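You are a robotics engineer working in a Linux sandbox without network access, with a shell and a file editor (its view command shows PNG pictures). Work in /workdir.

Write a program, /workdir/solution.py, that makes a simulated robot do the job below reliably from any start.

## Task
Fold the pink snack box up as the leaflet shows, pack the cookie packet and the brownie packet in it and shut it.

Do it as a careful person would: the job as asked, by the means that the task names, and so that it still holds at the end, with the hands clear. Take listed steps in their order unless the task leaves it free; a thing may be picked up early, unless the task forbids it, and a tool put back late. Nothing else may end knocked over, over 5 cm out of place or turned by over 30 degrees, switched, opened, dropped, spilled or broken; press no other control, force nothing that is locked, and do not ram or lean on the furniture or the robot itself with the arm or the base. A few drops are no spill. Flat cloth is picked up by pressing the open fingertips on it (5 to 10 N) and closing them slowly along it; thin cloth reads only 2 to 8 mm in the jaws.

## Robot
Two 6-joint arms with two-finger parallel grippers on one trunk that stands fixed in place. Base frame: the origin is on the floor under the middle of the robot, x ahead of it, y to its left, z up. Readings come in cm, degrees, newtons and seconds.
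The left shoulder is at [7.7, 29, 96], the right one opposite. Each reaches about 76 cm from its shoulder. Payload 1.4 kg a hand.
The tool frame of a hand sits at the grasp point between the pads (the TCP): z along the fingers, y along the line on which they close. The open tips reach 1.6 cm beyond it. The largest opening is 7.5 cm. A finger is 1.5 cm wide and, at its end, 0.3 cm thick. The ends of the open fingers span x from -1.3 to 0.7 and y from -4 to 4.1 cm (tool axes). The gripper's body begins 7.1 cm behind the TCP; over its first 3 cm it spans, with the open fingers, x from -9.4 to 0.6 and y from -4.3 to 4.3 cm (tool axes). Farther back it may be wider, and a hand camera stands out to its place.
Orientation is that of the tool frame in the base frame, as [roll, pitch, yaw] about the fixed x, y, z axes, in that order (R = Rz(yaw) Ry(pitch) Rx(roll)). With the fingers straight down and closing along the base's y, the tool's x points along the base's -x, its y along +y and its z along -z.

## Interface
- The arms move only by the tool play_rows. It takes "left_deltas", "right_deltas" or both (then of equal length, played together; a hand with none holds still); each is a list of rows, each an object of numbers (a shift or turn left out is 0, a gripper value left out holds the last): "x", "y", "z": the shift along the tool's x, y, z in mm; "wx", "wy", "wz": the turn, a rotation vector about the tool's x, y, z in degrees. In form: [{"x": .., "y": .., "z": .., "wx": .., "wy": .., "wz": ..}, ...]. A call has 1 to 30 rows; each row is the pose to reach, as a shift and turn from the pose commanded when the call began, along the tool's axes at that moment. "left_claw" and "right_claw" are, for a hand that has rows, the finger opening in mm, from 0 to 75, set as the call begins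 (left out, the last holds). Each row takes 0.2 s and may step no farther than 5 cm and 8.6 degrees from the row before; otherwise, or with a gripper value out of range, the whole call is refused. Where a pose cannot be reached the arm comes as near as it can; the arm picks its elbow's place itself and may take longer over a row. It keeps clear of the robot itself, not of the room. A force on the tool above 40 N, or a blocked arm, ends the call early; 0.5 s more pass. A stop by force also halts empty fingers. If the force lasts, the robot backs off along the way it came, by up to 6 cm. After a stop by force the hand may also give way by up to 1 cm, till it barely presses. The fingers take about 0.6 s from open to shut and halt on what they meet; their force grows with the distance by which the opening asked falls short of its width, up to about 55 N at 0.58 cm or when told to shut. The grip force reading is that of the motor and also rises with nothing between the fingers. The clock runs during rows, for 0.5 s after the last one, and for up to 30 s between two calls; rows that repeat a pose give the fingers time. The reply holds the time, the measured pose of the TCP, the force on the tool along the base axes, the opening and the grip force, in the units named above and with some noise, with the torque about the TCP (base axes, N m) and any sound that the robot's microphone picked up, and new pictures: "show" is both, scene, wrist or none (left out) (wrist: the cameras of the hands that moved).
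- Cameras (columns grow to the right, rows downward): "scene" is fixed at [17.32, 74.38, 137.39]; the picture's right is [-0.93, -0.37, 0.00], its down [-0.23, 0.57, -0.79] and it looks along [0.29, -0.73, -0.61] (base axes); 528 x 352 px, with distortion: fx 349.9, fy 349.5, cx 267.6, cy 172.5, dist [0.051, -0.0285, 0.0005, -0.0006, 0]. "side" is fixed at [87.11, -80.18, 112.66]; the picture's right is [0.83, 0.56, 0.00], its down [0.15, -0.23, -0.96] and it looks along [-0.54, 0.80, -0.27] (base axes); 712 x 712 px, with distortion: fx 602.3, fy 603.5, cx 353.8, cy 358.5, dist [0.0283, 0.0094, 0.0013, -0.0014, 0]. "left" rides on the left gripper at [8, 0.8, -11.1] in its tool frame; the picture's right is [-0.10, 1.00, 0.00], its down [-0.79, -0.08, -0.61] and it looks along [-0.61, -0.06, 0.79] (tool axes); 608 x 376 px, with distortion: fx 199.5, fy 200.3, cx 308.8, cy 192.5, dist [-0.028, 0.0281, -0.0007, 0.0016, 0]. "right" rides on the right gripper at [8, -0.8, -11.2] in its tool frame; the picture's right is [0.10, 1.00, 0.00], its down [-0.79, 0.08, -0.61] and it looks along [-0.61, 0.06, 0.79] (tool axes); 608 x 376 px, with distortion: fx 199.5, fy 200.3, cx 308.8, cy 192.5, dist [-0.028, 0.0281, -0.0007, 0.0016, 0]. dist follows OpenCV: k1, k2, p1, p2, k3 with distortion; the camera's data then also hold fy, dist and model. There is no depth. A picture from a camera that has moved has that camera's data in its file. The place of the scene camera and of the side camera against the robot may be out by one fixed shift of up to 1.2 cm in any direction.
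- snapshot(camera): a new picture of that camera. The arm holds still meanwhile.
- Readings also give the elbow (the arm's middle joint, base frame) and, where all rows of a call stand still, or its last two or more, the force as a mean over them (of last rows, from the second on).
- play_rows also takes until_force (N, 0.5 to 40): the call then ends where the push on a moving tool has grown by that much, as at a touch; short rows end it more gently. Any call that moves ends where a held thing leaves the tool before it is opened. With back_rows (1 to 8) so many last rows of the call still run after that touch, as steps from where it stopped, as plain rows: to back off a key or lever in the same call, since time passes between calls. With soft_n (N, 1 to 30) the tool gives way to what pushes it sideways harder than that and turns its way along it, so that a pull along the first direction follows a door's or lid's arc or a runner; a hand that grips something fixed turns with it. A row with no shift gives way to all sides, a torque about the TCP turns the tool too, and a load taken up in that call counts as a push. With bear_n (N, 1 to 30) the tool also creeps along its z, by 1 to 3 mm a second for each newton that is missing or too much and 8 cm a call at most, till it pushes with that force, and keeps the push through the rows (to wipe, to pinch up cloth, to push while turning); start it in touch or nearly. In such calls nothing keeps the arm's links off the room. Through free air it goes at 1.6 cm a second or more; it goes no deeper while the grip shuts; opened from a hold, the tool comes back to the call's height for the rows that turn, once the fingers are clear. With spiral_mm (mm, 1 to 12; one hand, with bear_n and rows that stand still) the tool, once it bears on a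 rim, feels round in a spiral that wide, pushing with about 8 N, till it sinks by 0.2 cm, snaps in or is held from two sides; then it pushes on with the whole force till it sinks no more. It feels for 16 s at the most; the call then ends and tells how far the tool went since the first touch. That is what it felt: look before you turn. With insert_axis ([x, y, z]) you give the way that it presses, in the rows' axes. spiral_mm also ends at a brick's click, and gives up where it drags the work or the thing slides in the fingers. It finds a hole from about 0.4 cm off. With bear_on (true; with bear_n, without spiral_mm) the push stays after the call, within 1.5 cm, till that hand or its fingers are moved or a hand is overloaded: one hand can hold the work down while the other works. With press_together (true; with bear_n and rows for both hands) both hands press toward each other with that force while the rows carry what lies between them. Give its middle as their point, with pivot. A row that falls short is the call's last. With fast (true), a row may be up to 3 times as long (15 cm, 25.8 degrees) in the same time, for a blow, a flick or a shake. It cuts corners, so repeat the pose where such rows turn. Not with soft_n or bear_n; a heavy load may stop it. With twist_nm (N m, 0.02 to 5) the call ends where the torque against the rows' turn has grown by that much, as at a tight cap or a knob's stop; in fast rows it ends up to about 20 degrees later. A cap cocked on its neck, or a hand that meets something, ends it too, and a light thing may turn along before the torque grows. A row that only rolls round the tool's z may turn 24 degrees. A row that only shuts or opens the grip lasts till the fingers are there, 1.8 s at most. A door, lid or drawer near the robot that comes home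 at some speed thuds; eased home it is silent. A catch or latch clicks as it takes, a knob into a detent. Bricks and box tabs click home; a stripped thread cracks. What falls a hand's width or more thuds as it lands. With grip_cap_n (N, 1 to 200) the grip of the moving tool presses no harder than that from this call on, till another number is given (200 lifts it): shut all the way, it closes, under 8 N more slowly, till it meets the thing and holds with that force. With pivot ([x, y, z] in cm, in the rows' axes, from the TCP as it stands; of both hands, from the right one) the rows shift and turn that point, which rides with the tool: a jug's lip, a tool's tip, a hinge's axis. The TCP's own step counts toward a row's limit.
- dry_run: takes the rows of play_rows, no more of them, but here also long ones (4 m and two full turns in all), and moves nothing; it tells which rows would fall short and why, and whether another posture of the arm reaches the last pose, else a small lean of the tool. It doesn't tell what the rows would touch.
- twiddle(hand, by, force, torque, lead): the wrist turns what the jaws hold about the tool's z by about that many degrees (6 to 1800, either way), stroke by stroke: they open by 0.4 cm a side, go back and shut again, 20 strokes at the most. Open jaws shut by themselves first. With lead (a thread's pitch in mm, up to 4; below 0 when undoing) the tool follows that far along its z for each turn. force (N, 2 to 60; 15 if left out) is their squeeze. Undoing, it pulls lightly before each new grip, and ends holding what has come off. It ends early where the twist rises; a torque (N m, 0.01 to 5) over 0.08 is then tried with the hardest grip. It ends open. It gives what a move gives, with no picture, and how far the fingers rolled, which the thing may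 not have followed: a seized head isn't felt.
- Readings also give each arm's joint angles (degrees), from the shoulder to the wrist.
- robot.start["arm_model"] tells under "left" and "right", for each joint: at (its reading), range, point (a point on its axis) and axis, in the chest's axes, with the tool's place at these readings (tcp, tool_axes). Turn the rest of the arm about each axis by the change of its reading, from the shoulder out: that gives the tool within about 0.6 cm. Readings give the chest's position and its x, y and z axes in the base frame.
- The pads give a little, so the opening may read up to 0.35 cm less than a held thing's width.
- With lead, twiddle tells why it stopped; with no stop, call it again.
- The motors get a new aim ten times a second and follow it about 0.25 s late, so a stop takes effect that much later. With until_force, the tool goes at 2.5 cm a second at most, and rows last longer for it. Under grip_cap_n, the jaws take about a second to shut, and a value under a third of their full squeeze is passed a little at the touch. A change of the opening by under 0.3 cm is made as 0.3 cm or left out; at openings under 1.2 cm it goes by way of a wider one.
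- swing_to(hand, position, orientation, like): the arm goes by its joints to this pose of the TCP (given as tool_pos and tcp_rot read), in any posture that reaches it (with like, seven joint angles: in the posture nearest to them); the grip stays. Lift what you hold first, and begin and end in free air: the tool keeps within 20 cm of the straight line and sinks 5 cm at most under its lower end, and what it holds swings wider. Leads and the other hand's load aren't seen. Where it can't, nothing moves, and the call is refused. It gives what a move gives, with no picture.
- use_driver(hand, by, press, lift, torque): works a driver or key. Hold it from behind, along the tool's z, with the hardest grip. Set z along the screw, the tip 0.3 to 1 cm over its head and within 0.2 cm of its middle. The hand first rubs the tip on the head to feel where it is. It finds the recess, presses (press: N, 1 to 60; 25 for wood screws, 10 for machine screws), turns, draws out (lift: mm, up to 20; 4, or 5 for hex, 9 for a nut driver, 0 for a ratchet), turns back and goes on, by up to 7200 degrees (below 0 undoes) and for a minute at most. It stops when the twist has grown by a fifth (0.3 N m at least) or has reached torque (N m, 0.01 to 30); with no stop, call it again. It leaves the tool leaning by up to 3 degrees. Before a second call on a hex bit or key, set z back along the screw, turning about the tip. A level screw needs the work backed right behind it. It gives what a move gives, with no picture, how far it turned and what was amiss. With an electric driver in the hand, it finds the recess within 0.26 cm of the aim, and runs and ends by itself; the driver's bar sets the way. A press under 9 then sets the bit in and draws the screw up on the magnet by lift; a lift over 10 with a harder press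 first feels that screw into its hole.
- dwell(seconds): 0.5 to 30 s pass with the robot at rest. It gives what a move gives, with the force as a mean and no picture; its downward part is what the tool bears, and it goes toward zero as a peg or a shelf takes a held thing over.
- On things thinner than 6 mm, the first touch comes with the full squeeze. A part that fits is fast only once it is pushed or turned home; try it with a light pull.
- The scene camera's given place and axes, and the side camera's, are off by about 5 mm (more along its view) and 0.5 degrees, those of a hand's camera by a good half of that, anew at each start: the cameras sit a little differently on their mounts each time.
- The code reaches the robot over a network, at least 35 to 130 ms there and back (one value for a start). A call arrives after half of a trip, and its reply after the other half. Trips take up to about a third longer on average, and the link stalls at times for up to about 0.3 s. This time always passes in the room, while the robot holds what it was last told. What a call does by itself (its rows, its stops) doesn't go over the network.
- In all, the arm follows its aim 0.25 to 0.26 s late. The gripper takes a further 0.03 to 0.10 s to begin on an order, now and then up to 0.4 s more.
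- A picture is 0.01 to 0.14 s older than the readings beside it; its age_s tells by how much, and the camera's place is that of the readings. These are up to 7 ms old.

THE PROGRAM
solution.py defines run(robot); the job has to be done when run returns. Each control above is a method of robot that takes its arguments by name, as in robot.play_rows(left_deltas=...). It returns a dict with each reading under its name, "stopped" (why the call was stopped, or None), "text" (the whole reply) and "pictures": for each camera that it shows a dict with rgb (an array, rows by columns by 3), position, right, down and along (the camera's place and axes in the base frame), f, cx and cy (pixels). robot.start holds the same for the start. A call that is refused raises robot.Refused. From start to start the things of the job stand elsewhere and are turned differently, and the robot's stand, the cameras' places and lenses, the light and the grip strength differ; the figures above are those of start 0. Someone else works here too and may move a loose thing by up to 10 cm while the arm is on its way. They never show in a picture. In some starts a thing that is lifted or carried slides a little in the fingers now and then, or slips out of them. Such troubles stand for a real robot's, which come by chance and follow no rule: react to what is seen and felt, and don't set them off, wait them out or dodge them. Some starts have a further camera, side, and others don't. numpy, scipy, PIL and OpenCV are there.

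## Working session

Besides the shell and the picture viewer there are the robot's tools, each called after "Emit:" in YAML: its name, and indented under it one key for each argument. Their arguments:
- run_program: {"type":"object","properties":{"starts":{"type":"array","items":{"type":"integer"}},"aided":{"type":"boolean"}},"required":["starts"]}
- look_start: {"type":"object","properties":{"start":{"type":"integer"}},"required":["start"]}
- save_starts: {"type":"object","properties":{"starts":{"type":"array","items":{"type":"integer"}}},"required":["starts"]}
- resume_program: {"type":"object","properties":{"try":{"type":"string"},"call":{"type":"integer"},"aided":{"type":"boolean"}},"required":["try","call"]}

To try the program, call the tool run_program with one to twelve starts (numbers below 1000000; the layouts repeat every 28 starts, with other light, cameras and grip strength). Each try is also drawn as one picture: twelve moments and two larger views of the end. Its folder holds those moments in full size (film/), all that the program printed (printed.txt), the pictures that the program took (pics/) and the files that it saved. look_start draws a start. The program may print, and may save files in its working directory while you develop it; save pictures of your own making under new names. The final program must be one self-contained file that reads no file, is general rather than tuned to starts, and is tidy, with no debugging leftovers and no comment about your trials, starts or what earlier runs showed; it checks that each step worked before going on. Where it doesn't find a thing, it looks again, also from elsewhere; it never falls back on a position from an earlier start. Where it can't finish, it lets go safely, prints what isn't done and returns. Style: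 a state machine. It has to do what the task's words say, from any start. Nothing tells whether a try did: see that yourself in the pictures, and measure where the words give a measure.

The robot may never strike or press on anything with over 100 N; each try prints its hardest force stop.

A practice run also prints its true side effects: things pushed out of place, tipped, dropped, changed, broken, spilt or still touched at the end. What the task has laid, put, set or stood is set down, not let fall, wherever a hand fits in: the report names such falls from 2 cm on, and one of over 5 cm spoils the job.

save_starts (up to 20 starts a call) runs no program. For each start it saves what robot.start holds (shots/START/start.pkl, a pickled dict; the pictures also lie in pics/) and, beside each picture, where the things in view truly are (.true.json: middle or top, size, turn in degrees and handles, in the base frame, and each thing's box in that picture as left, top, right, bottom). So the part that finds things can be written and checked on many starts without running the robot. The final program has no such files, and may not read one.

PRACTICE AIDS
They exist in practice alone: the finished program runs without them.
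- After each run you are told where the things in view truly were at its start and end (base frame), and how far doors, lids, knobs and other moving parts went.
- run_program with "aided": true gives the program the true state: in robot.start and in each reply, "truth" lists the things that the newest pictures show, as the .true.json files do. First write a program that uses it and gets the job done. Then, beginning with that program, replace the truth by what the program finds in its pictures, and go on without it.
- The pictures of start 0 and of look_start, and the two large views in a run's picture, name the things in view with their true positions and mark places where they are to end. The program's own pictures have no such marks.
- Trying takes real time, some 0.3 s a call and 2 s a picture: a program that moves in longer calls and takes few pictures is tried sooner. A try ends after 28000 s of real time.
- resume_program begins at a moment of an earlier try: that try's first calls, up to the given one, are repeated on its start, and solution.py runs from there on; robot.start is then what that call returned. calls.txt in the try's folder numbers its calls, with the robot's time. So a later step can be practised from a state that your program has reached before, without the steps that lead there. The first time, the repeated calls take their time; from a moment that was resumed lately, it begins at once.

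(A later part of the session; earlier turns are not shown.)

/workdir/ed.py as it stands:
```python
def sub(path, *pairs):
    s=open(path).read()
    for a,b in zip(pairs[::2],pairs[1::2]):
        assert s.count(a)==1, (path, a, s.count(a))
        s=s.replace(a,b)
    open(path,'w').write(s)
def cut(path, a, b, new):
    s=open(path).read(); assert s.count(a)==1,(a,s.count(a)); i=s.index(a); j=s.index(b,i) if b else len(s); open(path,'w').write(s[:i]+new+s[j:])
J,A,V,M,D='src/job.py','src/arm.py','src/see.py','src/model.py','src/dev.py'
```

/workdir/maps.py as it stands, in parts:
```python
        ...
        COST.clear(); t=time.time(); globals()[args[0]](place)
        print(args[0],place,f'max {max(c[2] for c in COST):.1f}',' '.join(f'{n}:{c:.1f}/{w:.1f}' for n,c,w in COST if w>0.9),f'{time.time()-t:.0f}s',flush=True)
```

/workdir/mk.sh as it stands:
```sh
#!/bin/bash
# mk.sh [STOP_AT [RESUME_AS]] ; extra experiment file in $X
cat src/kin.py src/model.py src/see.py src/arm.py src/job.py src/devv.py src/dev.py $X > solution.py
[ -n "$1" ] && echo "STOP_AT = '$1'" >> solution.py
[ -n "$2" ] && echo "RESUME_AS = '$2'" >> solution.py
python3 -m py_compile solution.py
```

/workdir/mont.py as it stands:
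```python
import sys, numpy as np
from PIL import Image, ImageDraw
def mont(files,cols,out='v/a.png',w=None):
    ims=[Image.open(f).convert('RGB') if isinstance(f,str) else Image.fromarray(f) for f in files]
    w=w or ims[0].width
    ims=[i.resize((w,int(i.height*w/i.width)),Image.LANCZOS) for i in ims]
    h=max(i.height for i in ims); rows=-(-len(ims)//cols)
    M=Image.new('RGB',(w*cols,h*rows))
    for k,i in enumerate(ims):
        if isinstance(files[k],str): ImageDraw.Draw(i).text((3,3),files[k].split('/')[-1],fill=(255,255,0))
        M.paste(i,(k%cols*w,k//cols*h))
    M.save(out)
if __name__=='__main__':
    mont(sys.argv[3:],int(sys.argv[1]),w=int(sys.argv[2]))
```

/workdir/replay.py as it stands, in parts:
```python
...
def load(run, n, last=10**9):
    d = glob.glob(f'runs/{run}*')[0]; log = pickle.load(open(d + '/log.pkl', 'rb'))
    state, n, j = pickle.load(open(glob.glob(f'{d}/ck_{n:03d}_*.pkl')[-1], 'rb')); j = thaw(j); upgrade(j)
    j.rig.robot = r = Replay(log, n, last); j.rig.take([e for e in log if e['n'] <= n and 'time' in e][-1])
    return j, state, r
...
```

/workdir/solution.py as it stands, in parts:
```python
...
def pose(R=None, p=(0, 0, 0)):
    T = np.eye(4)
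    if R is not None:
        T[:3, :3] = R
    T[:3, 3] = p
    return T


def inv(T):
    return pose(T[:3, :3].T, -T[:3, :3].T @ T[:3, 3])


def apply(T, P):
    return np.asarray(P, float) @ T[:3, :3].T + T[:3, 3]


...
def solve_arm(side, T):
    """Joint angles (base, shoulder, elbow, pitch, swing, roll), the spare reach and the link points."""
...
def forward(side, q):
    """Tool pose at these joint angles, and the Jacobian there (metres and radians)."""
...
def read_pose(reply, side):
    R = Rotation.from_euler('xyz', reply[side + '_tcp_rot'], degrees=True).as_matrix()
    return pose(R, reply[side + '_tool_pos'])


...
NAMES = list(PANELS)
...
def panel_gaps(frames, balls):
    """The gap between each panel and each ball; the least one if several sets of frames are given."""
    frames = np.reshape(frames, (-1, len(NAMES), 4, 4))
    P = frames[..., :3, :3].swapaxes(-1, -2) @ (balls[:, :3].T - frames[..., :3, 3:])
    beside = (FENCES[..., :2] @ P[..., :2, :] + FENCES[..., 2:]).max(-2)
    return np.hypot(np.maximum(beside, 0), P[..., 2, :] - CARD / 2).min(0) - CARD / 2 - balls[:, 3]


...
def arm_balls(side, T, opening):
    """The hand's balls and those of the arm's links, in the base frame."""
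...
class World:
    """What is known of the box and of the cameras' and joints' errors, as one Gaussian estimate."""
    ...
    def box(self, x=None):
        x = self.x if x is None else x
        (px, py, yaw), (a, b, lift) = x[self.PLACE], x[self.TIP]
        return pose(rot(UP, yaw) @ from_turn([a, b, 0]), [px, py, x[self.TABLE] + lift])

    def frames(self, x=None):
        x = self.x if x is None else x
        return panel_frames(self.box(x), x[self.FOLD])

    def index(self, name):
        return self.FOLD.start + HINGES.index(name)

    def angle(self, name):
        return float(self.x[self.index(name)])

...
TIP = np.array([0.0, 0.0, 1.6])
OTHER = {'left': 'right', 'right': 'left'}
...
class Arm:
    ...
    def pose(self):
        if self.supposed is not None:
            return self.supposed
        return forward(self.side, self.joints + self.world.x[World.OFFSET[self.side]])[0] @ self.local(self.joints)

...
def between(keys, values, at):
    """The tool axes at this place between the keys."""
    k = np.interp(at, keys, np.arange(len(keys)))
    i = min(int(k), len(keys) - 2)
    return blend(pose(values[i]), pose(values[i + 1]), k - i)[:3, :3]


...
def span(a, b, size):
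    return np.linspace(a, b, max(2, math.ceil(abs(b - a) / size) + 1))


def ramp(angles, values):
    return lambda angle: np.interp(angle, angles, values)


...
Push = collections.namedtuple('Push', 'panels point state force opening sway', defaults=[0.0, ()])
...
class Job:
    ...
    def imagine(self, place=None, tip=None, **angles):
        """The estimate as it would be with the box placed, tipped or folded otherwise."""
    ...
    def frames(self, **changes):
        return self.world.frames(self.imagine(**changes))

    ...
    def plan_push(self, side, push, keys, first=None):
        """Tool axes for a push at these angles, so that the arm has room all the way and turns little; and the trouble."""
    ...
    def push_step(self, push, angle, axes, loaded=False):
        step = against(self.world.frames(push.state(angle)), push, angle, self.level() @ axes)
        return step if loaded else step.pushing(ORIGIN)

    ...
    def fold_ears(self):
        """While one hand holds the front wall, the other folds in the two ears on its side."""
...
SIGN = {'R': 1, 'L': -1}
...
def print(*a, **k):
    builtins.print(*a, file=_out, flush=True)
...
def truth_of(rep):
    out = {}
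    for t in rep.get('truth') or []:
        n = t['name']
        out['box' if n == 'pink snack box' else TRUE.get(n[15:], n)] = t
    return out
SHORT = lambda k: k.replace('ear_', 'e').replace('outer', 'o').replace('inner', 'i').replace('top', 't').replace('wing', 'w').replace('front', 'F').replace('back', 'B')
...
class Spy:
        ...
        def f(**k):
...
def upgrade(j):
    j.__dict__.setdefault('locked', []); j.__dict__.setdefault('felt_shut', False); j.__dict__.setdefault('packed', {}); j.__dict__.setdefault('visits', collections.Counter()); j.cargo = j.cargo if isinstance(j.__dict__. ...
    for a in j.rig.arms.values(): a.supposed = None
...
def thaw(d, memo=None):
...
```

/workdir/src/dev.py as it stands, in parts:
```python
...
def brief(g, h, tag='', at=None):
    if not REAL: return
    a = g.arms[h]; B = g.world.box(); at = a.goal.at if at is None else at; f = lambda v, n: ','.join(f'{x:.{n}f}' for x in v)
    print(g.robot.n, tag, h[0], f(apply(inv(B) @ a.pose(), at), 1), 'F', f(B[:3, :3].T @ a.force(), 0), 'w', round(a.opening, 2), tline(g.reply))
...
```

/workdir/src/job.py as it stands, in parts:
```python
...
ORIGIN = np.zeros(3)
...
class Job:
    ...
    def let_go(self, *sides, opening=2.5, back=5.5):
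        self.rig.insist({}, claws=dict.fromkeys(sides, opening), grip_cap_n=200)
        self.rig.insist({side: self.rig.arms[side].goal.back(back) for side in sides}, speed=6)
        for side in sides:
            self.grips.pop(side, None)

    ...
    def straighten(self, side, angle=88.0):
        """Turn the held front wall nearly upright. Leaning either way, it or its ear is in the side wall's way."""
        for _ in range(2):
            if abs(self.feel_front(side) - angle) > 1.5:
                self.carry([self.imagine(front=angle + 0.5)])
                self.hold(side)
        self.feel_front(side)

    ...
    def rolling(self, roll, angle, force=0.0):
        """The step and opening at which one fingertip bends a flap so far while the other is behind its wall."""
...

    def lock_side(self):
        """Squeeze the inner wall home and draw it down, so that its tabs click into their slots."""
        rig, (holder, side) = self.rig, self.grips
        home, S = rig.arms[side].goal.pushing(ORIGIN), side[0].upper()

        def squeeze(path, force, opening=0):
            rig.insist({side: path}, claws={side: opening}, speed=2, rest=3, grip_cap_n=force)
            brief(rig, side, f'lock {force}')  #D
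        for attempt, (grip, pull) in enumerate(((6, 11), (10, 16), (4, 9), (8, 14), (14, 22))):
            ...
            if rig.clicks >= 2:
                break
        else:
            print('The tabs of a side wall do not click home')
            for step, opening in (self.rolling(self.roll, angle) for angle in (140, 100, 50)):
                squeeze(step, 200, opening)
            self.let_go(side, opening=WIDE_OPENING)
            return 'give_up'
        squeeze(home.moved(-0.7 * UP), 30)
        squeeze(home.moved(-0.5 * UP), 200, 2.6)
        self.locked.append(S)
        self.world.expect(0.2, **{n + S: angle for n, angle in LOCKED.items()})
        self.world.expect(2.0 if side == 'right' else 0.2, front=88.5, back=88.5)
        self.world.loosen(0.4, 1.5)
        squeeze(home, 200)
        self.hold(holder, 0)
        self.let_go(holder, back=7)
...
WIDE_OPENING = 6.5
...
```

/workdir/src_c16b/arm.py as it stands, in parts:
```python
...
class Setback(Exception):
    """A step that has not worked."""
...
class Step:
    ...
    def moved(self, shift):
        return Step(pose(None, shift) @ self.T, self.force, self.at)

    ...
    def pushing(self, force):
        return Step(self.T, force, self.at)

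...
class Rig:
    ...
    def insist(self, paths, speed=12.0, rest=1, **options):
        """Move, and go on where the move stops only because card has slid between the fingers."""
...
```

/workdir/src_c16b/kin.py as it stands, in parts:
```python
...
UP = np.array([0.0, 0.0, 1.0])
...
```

```bash
cd /workdir && cat > t55.py <<'E'
import sys,pickle,glob,numpy as np
sys.argv=[sys.argv[0]]+sys.argv[1:]
import solution as S
from solution import *
d,a,b,side=sys.argv[1],int(sys.argv[2]),int(sys.argv[3]),sys.argv[4]
dd=glob.glob('runs/'+d+'*')[0]
L=pickle.load(open(dd+'/log.pkl','rb'))
ck=sorted(f for f in glob.glob(dd+'/ck_*.pkl') if int(f.split('ck_')[1][:3])<=a)[-1]
state,n,job=pickle.load(open(ck,'rb')); job=thaw(job); W=job.world; arm=job.rig.arms[side]
for e in L:
    if a<=e['n']<=b and side+'_tool_pos' in e:
        W.x=e['x']; arm.joints=solve_arm(side,read_pose(e,side))[0]
        B=inv(W.box()); T=B@arm.pose(); C=B@forward(side,solve_arm(side,e['cmd'][side])[0]+W.x[World.OFFSET[side]])[0]
        t=truth_of(e)
        print(e['n'],e['call'],'tip',apply(T,TIP).round(1),'cmd',apply(C,TIP).round(1),'z',T[:3,2].round(2),'x',T[:3,0].round(2),arm.joints.round(0),{SHORT(k):round(v['now']) for k,v in t.items() if k in('back','ear_bL','wingL','ear_bR','wingR')},'est B',round(W.angle('back')),round(W.angle('ear_bL')), t['box']['centre'] if 'box' in t else '')
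E
python3 t55.py 042_start144 110 123 left; python3 t55.py 042_start147 100 112 left; grep -h "swept l\|swept r" runs/04*/out.txt runs/039*/out.txt | grep -E "w[LR]=[0-9]{2}|w[LR]=[4-9] " ; python3 mont.py 2 700 runs/042_start144/o112_left.jpg runs/042_start144/o120_left.jpg
```

```text
110 dwell tip [-14.8   0.9   3.5] cmd [-14.8   1.5   4.6] z [ 0.36  0.01 -0.93] x [ 0.46 -0.87  0.17] [  4.  57.  64.  67.  70. -11.] {'ebL': 0, 'wL': 0, 'B': 82, 'ebR': 0} est B 83 0 [42.3, 11.9, 76.1]
111 play_rows tip [-13.7   8.3   5.7] cmd [-13.8   8.5   5.4] z [ 0.55  0.2  -0.81] x [ 0.7  -0.65  0.31] [  7.  67.  46.  70.  54. -32.] {'ebL': 0, 'wL': 0, 'B': 82, 'ebR': 0} est B 83 0 [42.3, 11.9, 76.1]
113 play_rows tip [-11.5   9.8   1.6] cmd [-11.1   9.3   0.5] z [ 0.54  0.21 -0.81] x [ 0.7  -0.65  0.29] [  4.  70.  49.  60.  54. -36.] {'ebL': 0, 'wL': 0, 'B': 82, 'ebR': 0} est B 83 0 [42.3, 11.9, 76.1]
114 play_rows tip [-4.5  5.   3.1] cmd [-4.1  4.9  2.6] z [ 0.56  0.54 -0.63] x [-0.75  0.   -0.66] [ -9.  31. 125. -12.  53.  67.] {'ebL': 8, 'B': 81, 'wL': 58} est B 83 0 [42.4, 11.1, 76.3]
115 dwell tip [-4.5  5.   3.1] cmd [-4.1  4.9  2.6] z [ 0.56  0.54 -0.63] x [-0.75  0.   -0.66] [-10.  31. 125. -12.  53.  67.] {'ebL': 8, 'B': 81, 'wL': 58} est B 83 0 [42.4, 11.1, 76.3]
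116 play_rows tip [-10.4   3.    2.8] cmd [-10.4   2.9   2.3] z [ 0.32  0.69 -0.65] x [ 0.25 -0.72 -0.64] [  0.  30. 127. -17.  62.  -5.] {'ebL': 8, 'wL': 58, 'B': 81, 'ebR': 0} est B 83 0 [42.4, 11.2, 76.3]
117 play_rows tip [-11.7  -0.7  12.4] cmd [-12.1  -0.   13.3] z [ 0.39  0.59 -0.71] x [ 0.34 -0.81 -0.48] [  6.  15. 118.  19.  56.  -5.] {'wL': 58, 'ebL': 8, 'B': 81, 'ebR': 0} est B 72 92 [42.4, 11.2, 76.3]
119 play_rows tip [-14.2   7.7   5.6] cmd [-14.3   7.9   5.3] z [ 0.54  0.19 -0.82] x [ 0.7  -0.64  0.31] [  6.  68.  43.  72.  55. -31.] {'ebL': 8, 'wL': 58, 'B': 81, 'ebR': 0} est B 80 8 [42.4, 11.3, 76.3]
121 play_rows tip [-12.1   8.8   2. ] cmd [-11.4   8.2   0.9] z [ 0.53  0.22 -0.82] x [ 0.7  -0.65  0.29] [  4.  69.  49.  61.  54. -35.] {'ebL': 8, 'wL': 58, 'B': 81, 'ebR': 0} est B 82 8 [42.4, 11.3, 76.3]
122 play_rows tip [-4.7  4.4  2.6] cmd [-4.6  5.   3.6] z [ 0.41  0.4  -0.82] x [0.86 0.13 0.5 ] [ -3.  39. 112.  10.  61. -99.] {'ebL': 158, 'B': 74, 'wL': 58} est B 82 8 [42.4, 11.4, 76.2]
123 dwell tip [-4.7  4.4  2.6] cmd [-4.6  5.   3.6] z [ 0.41  0.4  -0.82] x [0.86 0.13 0.5 ] [ -3.  39. 112.   9.  61. -99.] {'ebL': 158, 'B': 74, 'wL': 58} est B 82 8 [42.4, 11.4, 76.2]
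102 dwell tip [-14.6   1.5   3.5] cmd [-14.8   2.    4.6] z [ 0.35  0.01 -0.94] x [ 0.46 -0.87  0.16] [ 5. 51. 74. 61. 72. -5.] {'ebL': -25, 'wL': 0, 'B': 90} est B 91 -25 [39.2, 14.2, 76.1]
103 play_rows tip [-11.8   9.3   6.1] cmd [-12.    9.7   6. ] z [ 0.54  0.21 -0.82] x [ 0.37 -0.93  0.01] [ 3. 59. 57. 64. 55. -0.] {'ebL': -25, 'wL': 0, 'B': 90} est B 91 -25 [39.2, 14.2, 76.1]
105 play_rows tip [-9.5 11.   2.3] cmd [-9.3 10.5  1.2] z [ 0.53  0.22 -0.82] x [ 0.37 -0.93 -0.01] [ 0. 62. 59. 55. 56. -4.] {'ebL': -25, 'wL': 0, 'B': 90} est B 91 -25 [39.2, 14.2, 76.1]
106 play_rows tip [-4.7  4.   2.5] cmd [-4.3  4.3  2.2] z [ 0.84  0.35 -0.42] x [ 0.38 -0.93 -0.01] [ 6. 56. 92. 36. 26.  4.] {'ebL': 155, 'B': 79, 'wL': 0} est B 91 -25 [39.2, 14.2, 76.1]
107 dwell tip [-4.7  4.1  2.5] cmd [-4.3  4.3  2.2] z [ 0.84  0.34 -0.42] x [ 0.37 -0.93 -0.01] [ 6. 56. 91. 36. 25.  4.] {'ebL': 156, 'B': 79, 'wL': 0} est B 91 -25 [39.2, 14.2, 76.1]
108 play_rows tip [-10.5   2.5   2.1] cmd [-10.5   2.5   1.6] z [ 0.53  0.21 -0.82] x [ 0.7  -0.66  0.28] [  8.  48.  91.  43.  56. -25.] {'ebL': 90, 'wL': 0, 'B': 79} est B 91 -25 [39.2, 14.2, 76.1]
109 play_rows tip [-12.8   4.7  13.2] cmd [-13.    5.2  14.2] z [ 0.44  0.15 -0.89] x [ 0.31 -0.95 -0.01] [ 4. 45. 63. 73. 63.  4.] {'wL': 0, 'ebL': 90, 'B': 79} est B 72 92 [39.2, 14.2, 76.1]
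111 play_rows tip [-14.6  -4.2   6.5] cmd [-14.3  -4.3   6. ] z [ 0.57  0.   -0.82] x [ 0.71 -0.5   0.49] [ 16.  48.  82.  70.  63. -20.] {'ebL': 90, 'B': 79, 'wL': 0} est B 80 91 [39.2, 14.2, 76.1]
112 swept l -9.3,6.7,3.6 F 8,0,-4 w 0.0 F=90 B=113 lid=3 oR=1 ebL=14 oL=-4 tL=1 wL=25 box=42.1,20.1,-111,t1,z76.3
120 swept l -7.8,6.9,4.2 F 8,-0,-3 w 0.0 B=103 lid=0 oR=1 ebL=23 tL=3 wL=8 box=41.5,20.5,-108,t1,z76.3
114 swept l -4.5,5.0,3.1 F 0,1,-1 w 0.0 F=91 B=81 lid=0 oR=2 ebL=8 oL=-1 tL=1 wL=58 box=42.4,11.1,-106,t1,z76.3
```

View /workdir/v/a.png

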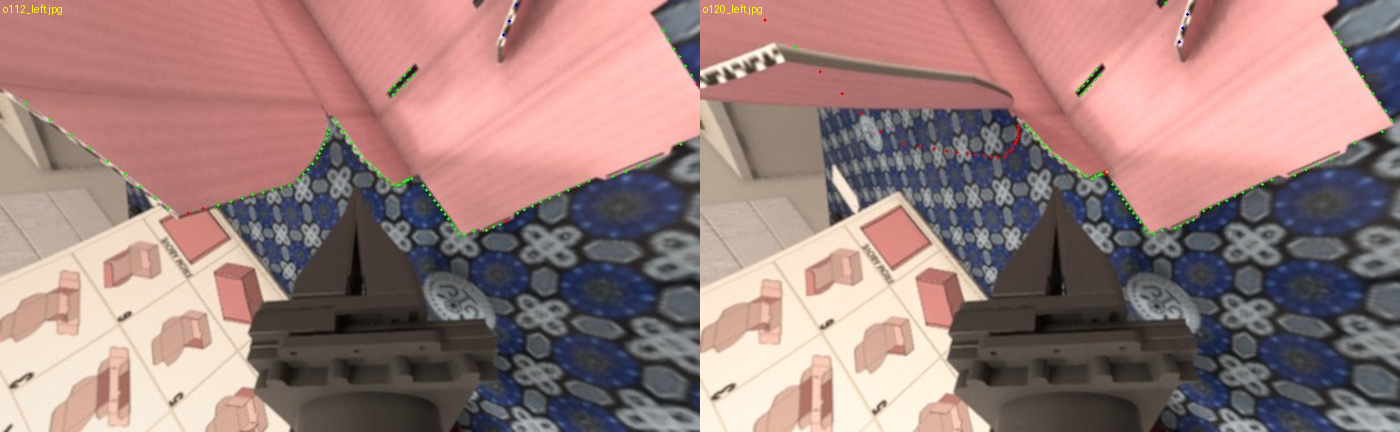

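```bash
cd /workdir && cp -r src src_c18a && python3 - <<'E'
from ed import *
cut(J, "    def lock_side(self):", "        squeeze(home.moved(-0.7 * UP), 30)", '''    def squeeze(self, side, path, force, opening=0):
        self.rig.insist({side: path}, claws={side: opening}, speed=2, rest=3, grip_cap_n=force)
        brief(self.rig, side, f'lock {force}')  #D

    def close_wall(self, side, home):
        """Squeeze the inner wall against the outer one. Where its tabs jam on the base, a lower grip has more lever."""
        arm = self.rig.arms[side]
        self.squeeze(side, home, 200)
        for angle, push in ((150, 5), (150, 8), (160, 5), (145, 8), (160, 11), (150, 11), (165, 3)):
            if arm.opening > WALL_CLOSED:
                step, opening = self.rolling(self.roll, angle)
                low = step.moved(-0.7 * UP)
                self.squeeze(side, [low.pushing(-push * UP), low], 200, opening)
                self.squeeze(side, home.moved(-0.5 * UP), 200)
        if arm.opening < 0.5:
            self.let_go(side, back=7)
            raise Setback('a side wall has slipped from the fingers')

    def lock_side(self):
        """Close the double wall and draw its inner half down with a light grip, so that its tabs click into their slots."""
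        rig, (holder, side) = self.rig, self.grips
        home, S = rig.arms[side].goal.pushing(ORIGIN), side[0].upper()
        squeeze = functools.partial(self.squeeze, side)
        for attempt, (grip, pull, front) in enumerate(LOCK_TRIES):
            if attempt:
                squeeze(home, 25, 1.8)
                if side == 'right':
                    self.straighten(holder, front)
            if rig.clicks < 2:
                self.close_wall(side, home)
            down = [home.pushing(-3 * UP), home.moved(-0.7 * UP).pushing(-pull * UP)]
            if rig.clicks < 2:
                squeeze(down, grip)
            if rig.clicks < 2 and rig.reply[side + '_grip_force'] > grip + 12:
                squeeze(home.moved(-0.9 * UP), 25)
                squeeze(home, 25, 1.3)
                squeeze(home, max(grip, 8))
                squeeze(down, max(grip, 8))
            if rig.clicks >= 2:
                break
            squeeze(home.moved(-0.9 * UP), 25)
        else:
            print('The tabs of a side wall do not click home')
            for step, opening in (self.rolling(self.roll, angle) for angle in (160, 140, 100, 50)):
                squeeze(step, 200, opening)
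            self.let_go(side, opening=WIDE_OPENING)
            return 'give_up'
''')
E
grep -n "functools\|^import\|^from" src/*.py | grep -v dev; grep -n "^[A-Z_, ]* = " src/job.py; sed -n '/def fold_side/,/def place_box/p' src/job.py | tail -32; sed -n '/^    def withdraw/,$p' src/job.py
```

```text
src/job.py:414:        at = functools.partial(self.ear_step, ear, axes)
src/job.py:1009:        squeeze = functools.partial(self.squeeze, side)
src/kin.py:1:import collections
src/kin.py:2:import contextlib
src/kin.py:3:import functools
src/kin.py:4:import itertools
src/kin.py:5:import math
src/kin.py:6:import operator
src/kin.py:7:import time
src/kin.py:9:import cv2
src/kin.py:10:import numpy as np
src/kin.py:11:from scipy.spatial.distance import cdist
src/kin.py:12:from scipy.spatial.transform import Rotation
src/model.py:160:@functools.lru_cache(None)
src/rig0.py:1:import pickle, os
4:ORIGIN = np.zeros(3)
5:PINCH_OPENING = 2.6
6:CORNERS = np.insert(OUTLINE[0], 2, 0, 1)
41:    P = apply(inv(F) @ step.T, balls[:, :3])
76:SHOVES = [(complex(s * u, v), 90 + s * (inward - 90) + slant, length) for s in (1, -1) for slant in (-20, 0, 20) for length in (5, 10, 15)
111:        B = self.world.box()
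239:            T = pose(R, eye - R @ lens)
250:        F = self.world.frames()[RIM_PANEL[mine]]
251:        X = np.einsum('nij,nj->ni', F[:, :3, :3], RIM_POINT[mine]) + F[:, :3, 3]
329:                    R = aim(heading(way, dip), heading(way, dip + 90)) @ rot(UP, twist)
330:                    T = pose(R, middle + height * UP - R[:, 0] * (3, 3, 0) - short * heading(way, 0))
497:        P = np.einsum('nij,nj->ni', F[:, :3, :3], RIM_POINT[::4]) + F[:, :3, 3]
500:        P = np.stack([P.real, P.imag], -1)
571:        G = self.plan_grip(side, name, (-2, 0), [self.world.x, *states], WALL_OPENING)[0]
760:        G = self.plan_grip('right', 'front', (4, 5), [upright], SCOOP_OPENING)[0]
861:        G = self.make_room('left', lambda: self.plan_grip('left', 'front', (-3, -4, -5), [self.world.x, self.rolled(1)], PINCH_OPENING))
910:        R = self.roll_axes(roll, np.interp(angle, (0, 80), (roll.lean, 0)))
937:            R = rot((0, -s, 0), 90) @ self.roll_axes(roll, np.interp(a, (20, 90), (lean, roll.lean)))
1107:                X = np.array([(*point, table[2, 3])])
1124:                G = placed(ORIGIN, aim((0, sin(tilt), -cos(tilt)), (0, -1, 0)), PAD).T
1186:            G = pose(None, (0, -slid, 0)) @ G
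1318:            R = rot((1, 0, 0), tilt) @ aim((sin(lean), 0, -cos(lean)), (0, camera, 0))
1359:        R = self.level() @ rot((1, 0, 0), np.interp(lid, (70, 82, 90), (32, 14, -12))) @ R
1374:            R = aim((-sin(lean), 0, -cos(lean)), (camera, 0, 0))
1400:            R = rot((1, 0, 0), 90 - dip) @ aim((-sin(lean), 0, -cos(lean)), (camera, 0, 0))
1514:MOST_VISITS = {'shove_blank': 12, 'take_stock': 12, 'fold_side': 6, 'press_lid': 7, 'check_lid': 7, 'lower_lid': 6, 'tuck_in': 6, 'take_snack': 12, 'put_snack': 7, 'place_box': 7, 'fold_ears': 8, 'place_blank': 6, 'lift_ear': 6}
1515:LID_TUCKED, LID_SHUT = 75.0, 82.0
1516:FLAT_YAW, WALL_YAW, LID_YAW = (-108, 0), (-99, 0.4), (-90, 0.55)
1517:LID_BEND = 80.0
1518:TUCK_TOUCH = 3.1
1519:LEAD_OPENING = 3.4
1520:EAR_OPENING = 5.0
1521:EAR_REST = 62.0
1522:EAR_DONE = 80.0
1523:FLAP_POINTS = ((-12, 1.5), (-15.5, 1.5), (-17.5, 1.5))
1524:WALL_OPENING = 3.6
1525:TUCK_OPENING = 4.6
1526:SCOOP_OPENING = 4.5
1527:WIDE_OPENING = 6.5
1528:SAG = 4.0
1529:ENTRY = 5.0
1530:BLANK_MIDDLE, BLANK_RADIUS = 5j, 13.0
1531:LIFT_TIP = 17.0
1532:LOW_TIP = 8.0
1533:BACK_BEND, BACK_SQUARE = 172.0, 90.0
1534:FORK_BEND = 118.0
1535:PROP_TIP = 11.0
1536:ROLL = 10.0
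1537:WING_BENDS = (134, 128, 122, 116)
1538:WING_ASIDE = {'wingL': 43.0, 'wingR': 15.0}
1539:WING_RESTS = {'wingL': 72.0, 'wingR': 72.0}
1540:TUCK_BEND = 108.0
1541:WING_READY = 62.0
1542:TUCK_REST = 62.0
1543:SNACK_GRIP = 4.0
1544:PAD = np.array([0.0, 0.0, 1.1])
1545:LOCKED = {'outer': 90, 'top': 84, 'inner': 96, 'ear_f': 90, 'ear_b': 90}
1546:SIGN = {'R': 1, 'L': -1}
1547:SIDE = {'right': 1, 'left': -1}
1548:CAMERAS = ('scene', 'left', 'right')
1549:FAR_AWAY = np.array([[0.0, 0.0, 0.0, 1.0]])
1550:PARK = {'left': pose(aim(heading(0, 80), heading(0, 170)), (31, 42, 97)),
1552:PUSH_AXES = hands(range(0, 360, 22), (12, 25, 40, 55), 30) + hands(range(0, 360, 45), (70,), 30)
1553:WALL_KEYS = (25, 50, 75, 100, 122, 140)
1554:WING_KEYS = (82, 100, 122, 140)
            if rig.clicks < 2:
                self.close_wall(side, home)
            down = [home.pushing(-3 * UP), home.moved(-0.7 * UP).pushing(-pull * UP)]
            if rig.clicks < 2:
                squeeze(down, grip)
            if rig.clicks < 2 and rig.reply[side + '_grip_force'] > grip + 12:
                squeeze(home.moved(-0.9 * UP), 25)
                squeeze(home, 25, 1.3)
                squeeze(home, max(grip, 8))
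                squeeze(down, max(grip, 8))
            if rig.clicks >= 2:
                break
            squeeze(home.moved(-0.9 * UP), 25)
        else:
            print('The tabs of a side wall do not click home')
            for step, opening in (self.rolling(self.roll, angle) for angle in (160, 140, 100, 50)):
                squeeze(step, 200, opening)
            self.let_go(side, opening=WIDE_OPENING)
            return 'give_up'
        squeeze(home.moved(-0.7 * UP), 30)
        squeeze(home.moved(-0.5 * UP), 200, 2.6)
        self.locked.append(S)
        self.world.expect(0.2, **{n + S: angle for n, angle in LOCKED.items()})
        self.world.expect(2.0 if side == 'right' else 0.2, front=88.5, back=88.5)
        self.world.loosen(0.4, 1.5)
        squeeze(home, 200)
        self.hold(holder, 0)
        self.let_go(holder, back=7)
        self.hold(side)
        return 'fold_side' if side == 'right' else 'place_box'

    def place_box(self):
    def withdraw(self):
        """Let go of the box and take both hands away from it."""
        rig = self.rig
        rig.insist({side: arm.goal.pushing(ORIGIN) for side, arm in rig.arms.items()})
        for side, arm in rig.arms.items():
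            if self.grips.get(side, 'lid') != 'lid':
                self.let_go(side)
            elif not len(arm.load) and rig.room(arm.balls(), self.world.frames(), FAR_AWAY).min() < 1.5:
                self.let_go(side, opening=max(arm.opening, WIDE_OPENING) * (arm.opening > 0.1))
        self.grips = {}
        self.world.level()
        self.park(*BASE)

    def take_stock(self):
        """Let go, look at the box afresh and go on with the first thing that is still to be done."""
        world = self.world
        self.withdraw()
        if not self.rig.table:
            return 'begin'
        worked = ('lid', 'tuck', 'wing') if len(self.locked) == 2 else ('front', 'back', 'ear', 'outer')
        loose = [n for n in HINGES if n not in self.fixed() and (n.startswith(worked) or abs(world.angle(n)) > 8)]
        world.expect(10.0, **{n: min(world.angle(n), 95) for n in loose})
        world.loosen(2.0, 6)
        fallen = lambda: [self.imagine(**{'outer' + S: angle, 'top' + S: 0, 'inner' + S: 0}) for S in 'LR' for angle in (0, 42)
                          if S not in self.locked and world.angle('outer' + S) > 55]
        if self.look('scene', otherwise=fallen(), least=0, shift=np.inf) < 0.6:
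            world.loosen(2.0, 6)
            self.look('scene', otherwise=[world.hunt(self.views, 30, 90)], least=0, shift=np.inf)
        for side in ('right', 'left'):
            if not len(self.rig.arms[side].load):
                world.expect(5.0, **{n: world.angle(n) for n in loose})
                world.loosen(0.5, 2)
                self.survey(side, ('base', 'front', 'back'), fallen(), 0.55)
                self.park(side)
        return self.next_step()

    def next_step(self):
        angle = self.world.angle
        print('stock', {n: round(angle(n)) for n in HINGES if abs(angle(n)) > 5})  #D
        if self.cargo:
            return 'put_snack'
        if len(self.locked) == 2:
            wings = min(map(angle, WING_ASIDE))
            if angle('lid') > 30:
                return 'press_lid' if angle('lid') > LID_TUCKED else 'lower_lid'
            return 'place_box' if wings < WING_READY else 'crease_wings' if min(wings, angle('tuck') + 35) < 80 else 'lower_lid'
        if self.locked:
            self.take_side('right', [self.rolled(-1)])
            self.hold('right')
            return 'fold_side'
        if angle('back') < 45:
            return 'place_blank' if max(angle('ear_fL'), angle('ear_fR')) > 35 else 'lift_ear'
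        return 'set_back' if angle('back') < 82 and max(angle('ear_bL'), angle('ear_bR')) < 45 else 'take_front'

    def give_up(self):
        """Set down what is held, take the hands away and say what is left to do."""
        angle = self.world.angle
        left = {'the walls are not folded up and locked': len(self.locked) < 2,
                **{f'the {n} packet is not in the box': n not in self.packed for n in SNACKS},
                'the lid is not shut': angle('lid') < LID_SHUT or not self.felt_shut}
        print('Not done:', '; '.join(what for what, undone in left.items() if undone) or 'the last check')
        with contextlib.suppress(Setback, self.rig.robot.Refused):
            if self.cargo:
                self.rig.travel(self.cargo.side, self.cargo.source.moved(6 * UP))
                self.set_down(self.cargo.side, self.cargo.source)
            self.withdraw()
        return None

    def advance(self, state):
        """Carry out one state and give the next. A setback leads to taking stock, too many of them to giving up."""
        self.visits[state] += 1
        if self.visits[state] > MOST_VISITS.get(state, 4):
            return 'give_up'
        try:
            return getattr(self, state)()
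        except Exception as why:
            if not isinstance(why, (Setback, self.rig.robot.Refused)): import traceback; print(traceback.format_exc())  #D
            print(f'Setback in {state}: {why}')
            self.visits[state] += 2 * (state == 'take_stock')
            return 'take_stock'


MOST_VISITS = {'shove_blank': 12, 'take_stock': 12, 'fold_side': 6, 'press_lid': 7, 'check_lid': 7, 'lower_lid': 6, 'tuck_in': 6, 'take_snack': 12, 'put_snack': 7, 'place_box': 7, 'fold_ears': 8, 'place_blank': 6, 'lift_ear': 6}
LID_TUCKED, LID_SHUT = 75.0, 82.0
FLAT_YAW, WALL_YAW, LID_YAW = (-108, 0), (-99, 0.4), (-90, 0.55)
LID_BEND = 80.0
TUCK_TOUCH = 3.1
LEAD_OPENING = 3.4
EAR_OPENING = 5.0
EAR_REST = 62.0
EAR_DONE = 80.0
FLAP_POINTS = ((-12, 1.5), (-15.5, 1.5), (-17.5, 1.5))
WALL_OPENING = 3.6
TUCK_OPENING = 4.6
SCOOP_OPENING = 4.5
WIDE_OPENING = 6.5
SAG = 4.0
ENTRY = 5.0
BLANK_MIDDLE, BLANK_RADIUS = 5j, 13.0
LIFT_TIP = 17.0
LOW_TIP = 8.0
BACK_BEND, BACK_SQUARE = 172.0, 90.0
FORK_BEND = 118.0
PROP_TIP = 11.0
ROLL = 10.0
WING_BENDS = (134, 128, 122, 116)
WING_ASIDE = {'wingL': 43.0, 'wingR': 15.0}
WING_RESTS = {'wingL': 72.0, 'wingR': 72.0}
TUCK_BEND = 108.0
WING_READY = 62.0
TUCK_REST = 62.0
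SNACK_GRIP = 4.0
PAD = np.array([0.0, 0.0, 1.1])
LOCKED = {'outer': 90, 'top': 84, 'inner': 96, 'ear_f': 90, 'ear_b': 90}
SIGN = {'R': 1, 'L': -1}
SIDE = {'right': 1, 'left': -1}
CAMERAS = ('scene', 'left', 'right')
FAR_AWAY = np.array([[0.0, 0.0, 0.0, 1.0]])
PARK = {'left': pose(aim(heading(0, 80), heading(0, 170)), (31, 42, 97)),
        'right': pose(aim(heading(15, 80), heading(15, 170)), (31, -26, 97))}
PUSH_AXES = hands(range(0, 360, 22), (12, 25, 40, 55), 30) + hands(range(0, 360, 45), (70,), 30)
WALL_KEYS = (25, 50, 75, 100, 122, 140)
WING_KEYS = (82, 100, 122, 140)
```

```bash
cd /workdir && python3 - <<'E'
from ed import *
sub(J,"WALL_KEYS = (25,","WALL_CLOSED = 1.1\nLOCK_TRIES = ((6, 11, 88), (10, 16, 86), (4, 9, 88.5), (8, 14, 84.5), (14, 22, 87), (6, 16, 90))    # grip, pull, front wall\nWALL_KEYS = (25,")
E
./mk.sh; cat > t56.py <<'E'
import sys,pickle,glob,numpy as np,time
from solution import *
def one(dd):
  for ck in sorted(glob.glob(dd+'/ck_*fold_ears.pkl'))[:2]:
    state,n,job=pickle.load(open(ck,'rb')); job=thaw(job); upgrade(job); W=job.world
    side=OTHER[next(iter(job.grips))]; S=side[0].upper(); ear='ear_b'+S; s=SIGN[S]; top=158
    point = ramp((40, 120), (s * 12.2, s * 12.8)), 8.3
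    push = Push((ear,), point, lambda a: job.imagine(**{ear: a}), 1.2, sway=(81, 92))
    first = W.angle(ear) - 15; keys=span(first, top, 45); t=time.time()
    axes,tr=job.plan_push(side,push,keys)
    gs=[];q=[]
    for a in span(first,top,12):
        st=job.push_step(push,a,between(keys,axes,a)); b=arm_balls(side,st.T,0); g=panel_gaps(W.frames(push.state(a)),b)[NAMES.index('wing'+S)]
        gs.append(g.min()); q.append(solve_arm(side,st.T)[0])
    print(dd[-3:],side[0],f'B{W.angle("back"):.0f} tr {tr:.1f} wing',' '.join(f'{g:.1f}' for g in gs),'dq',np.abs(np.diff(q,axis=0)).sum(0).round().astype(int),f'{time.time()-t:.0f}s',flush=True)
for r in sys.argv[1:]: one(glob.glob('runs/'+r+'*')[0])
E
(timeout 100 python3 t56.py 042_start144 042_start147 042_start140 > o1.txt &  timeout 100 python3 t56.py 042_start141 042_start142 042_start151 > o2.txt; wait); cat o1.txt o2.txt
```

```text
144 l B83 tr 0.3 wing 2.5 2.0 1.7 1.8 2.4 2.9 2.6 2.9 3.5 3.6 3.9 4.1 4.0 3.7 3.4 3.1 dq [ 16  48  94  97  26 103] 5s
144 r B74 tr 0.1 wing 2.8 3.3 3.6 3.8 4.0 4.0 4.1 4.1 3.7 3.2 2.7 2.2 1.8 1.5 1.4 1.3 dq [ 10  30  63 101  31  90] 4s
 plan one l cost 4.7 worst 29/30 1.5 strain 0.0 ball 56 gap 0.3 wingL [ 6 56 92 37 25  5]
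147 l B91 tr 1.6 wing 2.4 2.4 2.4 2.5 2.5 2.5 2.2 2.0 1.8 1.7 1.6 1.9 1.9 1.8 1.5 1.1 0.7 0.2 dq [12 23 42 24 30 54] 6s
147 r B79 tr 0.2 wing 1.8 1.3 1.1 1.1 1.4 1.9 2.1 2.5 2.9 3.3 3.7 3.9 4.0 4.0 3.7 3.3 3.1 2.7 dq [29 46 64 92 59 85] 6s
 plan one l cost 10.8 worst 30/31 2.0 strain 0.0 ball 52 gap 0.1 wingL [  1  52 101  13  26 -14]
140 l B92 tr 5.5 wing 1.6 2.3 2.5 2.6 2.8 3.2 3.7 4.1 4.0 3.7 3.4 3.1 2.7 2.1 1.3 0.8 0.5 0.1 dq [ 27  28  66  58  45 101] 6s
 plan one r cost 7.6 worst 0/30 2.1 strain 0.0 ball 55 gap 0.3 wingR [ 12  45  90  41 125 -52]
140 r B80 tr 2.6 wing 0.3 0.8 1.7 2.6 3.6 4.2 4.3 4.3 4.3 4.0 3.4 3.2 3.1 3.0 2.7 1.9 1.2 0.4 dq [ 32  19  67 118  55 124] 6s
 plan one l cost 17.4 worst 0/31 7.1 strain 0.0 ball 68 gap -0.8 wingL [  4  64  51  59  71 -19]
141 l B91 tr 8.8 wing -0.8 0.0 1.0 1.1 1.5 2.3 2.7 2.9 3.0 2.7 2.3 1.9 1.4 1.1 0.9 1.1 1.1 1.0 dq [19 33 66 69 18 67] 7s
 plan one r cost 13.5 worst 0/30 10.3 strain 0.7 ball 71 gap -1.2 table [ 32  79  38  42 153 -96]
141 r B80 tr 10.3 wing 0.9 0.6 1.2 1.9 2.8 3.5 4.0 3.8 3.6 3.6 3.8 4.0 4.2 4.1 3.9 3.8 3.5 3.0 dq [27 46 82 83 73 52] 5s
 plan one l cost 5.1 worst 28/29 1.6 strain 0.0 ball 56 gap 0.3 wingL [ -2  58  89  22  26 -12]
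142 l B90 tr 2.1 wing 2.4 2.2 1.7 1.5 2.0 2.9 3.7 4.2 4.1 3.8 3.6 3.3 2.9 2.1 1.4 1.0 0.7 0.1 dq [17 23 54 38 30 54] 6s
142 r B77 tr 0.3 wing 1.5 1.1 0.9 1.1 1.5 2.0 2.2 2.6 3.1 3.4 3.8 4.1 4.4 4.3 4.0 3.6 3.3 2.8 dq [ 25  51  62 105  49  84] 5s
 plan one l cost 10.2 worst 0/28 2.7 strain 0.0 ball 67 gap 0.3 wingL [  5  51  76  47  71 -16]
151 l B88 tr 6.5 wing 0.3 0.9 1.4 2.1 2.5 2.8 3.0 3.2 3.4 3.6 3.3 3.1 2.6 2.1 1.9 1.8 1.6 dq [21 21 43 49 21 55] 6s
 plan one r cost 4.2 worst 0/28 1.7 strain 1.2 ball 60 gap 0.8 other [ 31  76  35  46 118  42]
151 r B77 tr 1.7 wing 0.9 0.8 1.0 1.3 1.8 2.0 2.4 2.9 3.3 3.6 4.0 4.4 4.3 4.0 3.7 3.3 2.8 dq [17 48 76 96 34 54] 5s
```

```bash
cd /workdir && grep -n "grip_force\|click" fake.py; cat mk.sh
```

```text
29:        s.r['text']='click click' if k.get('grip_cap_n')==6 else ''
#!/bin/bash
# mk.sh [STOP_AT [RESUME_AS]] ; extra experiment file in $X
cat src/kin.py src/model.py src/see.py src/arm.py src/job.py src/devv.py src/dev.py $X > solution.py
[ -n "$1" ] && echo "STOP_AT = '$1'" >> solution.py
[ -n "$2" ] && echo "RESUME_AS = '$2'" >> solution.py
python3 -m py_compile solution.py
```

```bash
cd /workdir && cat fake.py; cat src/devv.py; grep -n "slack\|fold_state\|time\." src/{kin,model,see,arm,job}.py; head -20 src/kin.py
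```

```text
# kinematic stand-in: checks that a program runs and that its poses are reachable
import pickle, sys, json, numpy as np, os
os.environ.setdefault('ST', sys.argv[1])
import solution as S
from scipy.spatial.transform import Rotation
RIG=[]
_init=S.Rig.__init__
def init(s,r): _init(s,r); RIG.append(s)
S.Rig.__init__=init
class Fake:
    class Refused(Exception): pass
    def __init__(s,st):
        s.start=pickle.load(open(f'shots/{st}/start.pkl','rb'))
        s.start['truth']=json.load(open(f'shots/{st}/pics/000_scene.true.json'))['things']
        s.r=dict(s.start); s.T={h:S.read_pose(s.r,h) for h in S.BASE}; s.t=0; s.n=0
        s.lens={h:S.inv(s.T[h])@S.View(h,s.r['pictures'][h]).given for h in S.BASE}
    def rep(s):
        for h,T in s.T.items(): s.r[h+'_tool_pos']=T[:3,3].tolist(); s.r[h+'_tcp_rot']=Rotation.from_matrix(T[:3,:3]).as_euler('xyz',degrees=True).tolist()
        s.r['time']=s.t; s.n+=1; return dict(s.r)
    def play_rows(s,**k):
        P={}
        for h in S.BASE:
            if h+'_deltas' in k:
                P[h]=[s.T[h]@S.pose(S.from_turn([r['wx'],r['wy'],r['wz']]),np.array([r['x'],r['y'],r['z']])/10) for r in k[h+'_deltas']]
                w=min(P[h],key=lambda T:S.slack(h,T))
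                if S.slack(h,w)<2: print('call',s.n+1,h,'slack',round(S.slack(h,w),1),S.solve_arm(h,w)[0].round())
                s.T[h]=P[h][-1]; n=len(P[h])
            if h+'_claw' in k: s.r[h+'_gripper_width']=max(k[h+'_claw']/10, 5.0 if k.get('grip_cap_n')==S.SNACK_GRIP else 0.8 if k.get("grip_cap_n") in (20,25,6) else 0.2)
        s.r['text']='click click' if k.get('grip_cap_n')==6 else ''
        g=99;lo=99;sh=99;pk=99
        for i in range(n):
            a,b=(S.arm_balls(h,P[h][i] if h in P else s.T[h],s.r[h+'_gripper_width']) for h in S.BASE)
            g=min(g,(np.linalg.norm(a[:,None,:3]-b[None,:,:3],axis=-1)-a[:,3:]-b[:,3]).min())
            th=RIG[-1].things if RIG else []
            if len(th): pk=min(pk,(S.cdist(np.vstack([a,b])[:,:3],th[:,:3])-th[:,3]-np.vstack([a,b])[:,3:]).min())
            c=np.vstack([a[48:-8],b[48:-8]]); lo=min(lo,(c[:,2]-c[:,3]-76).min())
            sh=min(sh,(np.hypot(np.maximum(c[:,0]-14,0),np.maximum(c[:,2]-89.5,0))-c[:,3]).min())
        if g<1 or lo<0.5 or sh<1.5 or pk<0.7: print('call',s.n+1,'arms gap %.1f table %.1f shelf %.1f packets %.1f'%(g,lo,sh,pk))
        s.t+=0.2*n+0.6; return s.rep()
    def swing_to(s,hand,position,orientation):
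        s.T[hand]=S.pose(Rotation.from_euler('xyz',orientation,degrees=True).as_matrix(),position); return s.rep()
    def snapshot(s,camera):
        p=dict(s.start['pictures'][camera]); p['rgb']=p['rgb']*0; s.t+=0.2
        if camera in S.BASE:
            C=s.T[camera]@s.lens[camera]; p.update(position=C[:3,3],right=C[:3,0],down=C[:3,1],along=C[:3,2])
        s.n+=1; return dict(pictures={camera:p},text='',stopped=None,truth=s.start['truth'])
    def dwell(s,seconds): s.t+=seconds; return s.rep()
S.Arm.give=lambda *a:0
S.Arm.lag=lambda *a:np.zeros(6)
def touch(self,side,step,way=None): self.move({side:step}); return 0.0
S.Rig.touch=touch
S.Rig.look=lambda g,*c,**k:({'share':1.0,'seen':np.full(17,30.),'agreed':np.full(17,30.)},[g.view(x) for x in c])
S.Job.spot=lambda *a:True
import glob
EDGES=[26,30,30,26,31,31,26,26,36,25,21,24,26,37,33,25,26,26,26,26,24,22,23,32,26,32,31,29]
def things(st): return {t['name']:t for f in glob.glob(f'shots/{st}/pics/*.true.json') for t in json.load(open(f))['things']}
def map_table(j):
    st=int(os.environ['ST'])%28; t=things(st); e=EDGES[st]
    j.snacks={n:S.pose(S.rot(S.UP,t[n+' packet']['yaw']),t[n+' packet']['centre']) for n in S.SNACKS}; j.mind_snacks()
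    V=j.sights[:3]
    for v in V[:]:
        fit=j.world.fit([v],12)
        if fit['share']>0.7: j.world.accept(fit,[v])
        else: V.remove(v)
    a,b=(T[:3,3] for T in j.snacks.values())
    tb=j.rig.table=S.Table(j.world,V,S.pose(S.rot(S.UP,S.azimuth(b-a)),(a+b)/2)); print('edge seen',tb.edge,e); tb.edge=e; j.sights=[]
    x,y=np.moveaxis(tb.CELLS,-1,0)
    tb.to_tall=tb.distances((tb.to_tall<0)&((y>22)&(y<62)|(x>e+43)&(y>-20)))
    if os.path.exists(f'fk/table{st}.pkl'): tb.edge,tb.to_tall=pickle.load(open(f'fk/table{st}.pkl','rb'))
    j.world.x[:36]=0; j.world.x[36]=76; b=t['pink snack box']; j.world.x[37:40]=(*b['centre'][:2],b['yaw'])
    return 'lift_ear'
S.Job.map_table=map_table
if __name__=="__main__":
    f=Fake(int(sys.argv[1])%28); S.run(f); print("time",round(f.t),"calls",f.n)
def overlay(W, view, scale=2, x=None):
    T = W.camera(view, x); fr = W.frames(x); im = cv2.resize(view.rgb, None, fx=scale, fy=scale, interpolation=cv2.INTER_CUBIC)
    rim = W.rim(view, T, fr, (W.x if x is None else x)[W.FOLD])
    if len(rim.point):
        d, found = W.seek(view, rim, np.full(len(rim.point), 3.0))
        for a, g_, b_, f, dd in zip(rim.pixel, rim.gap, rim.band, found, d):
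            cv2.circle(im, tuple(int(v) for v in (a+0.5)*scale), 2 if scale > 1 else 1, ((0,255,0) if g_ else (0,0,255) if b_ else (0,255,255)) if f and abs(dd) < 1.6 else ((255,0,0) if g_ or b_ else (255,160,0)), -1)
    return im
src/kin.py:131:def slack(side, T):
src/model.py:60:def fold_state(**angles):
import collections
import contextlib
import functools
import itertools
import math
import operator
import time

import cv2
import numpy as np
from scipy.spatial.distance import cdist
from scipy.spatial.transform import Rotation

UP = np.array([0.0, 0.0, 1.0])


def unit(v):
    v = np.asarray(v, float)
    return v / np.linalg.norm(v)
```

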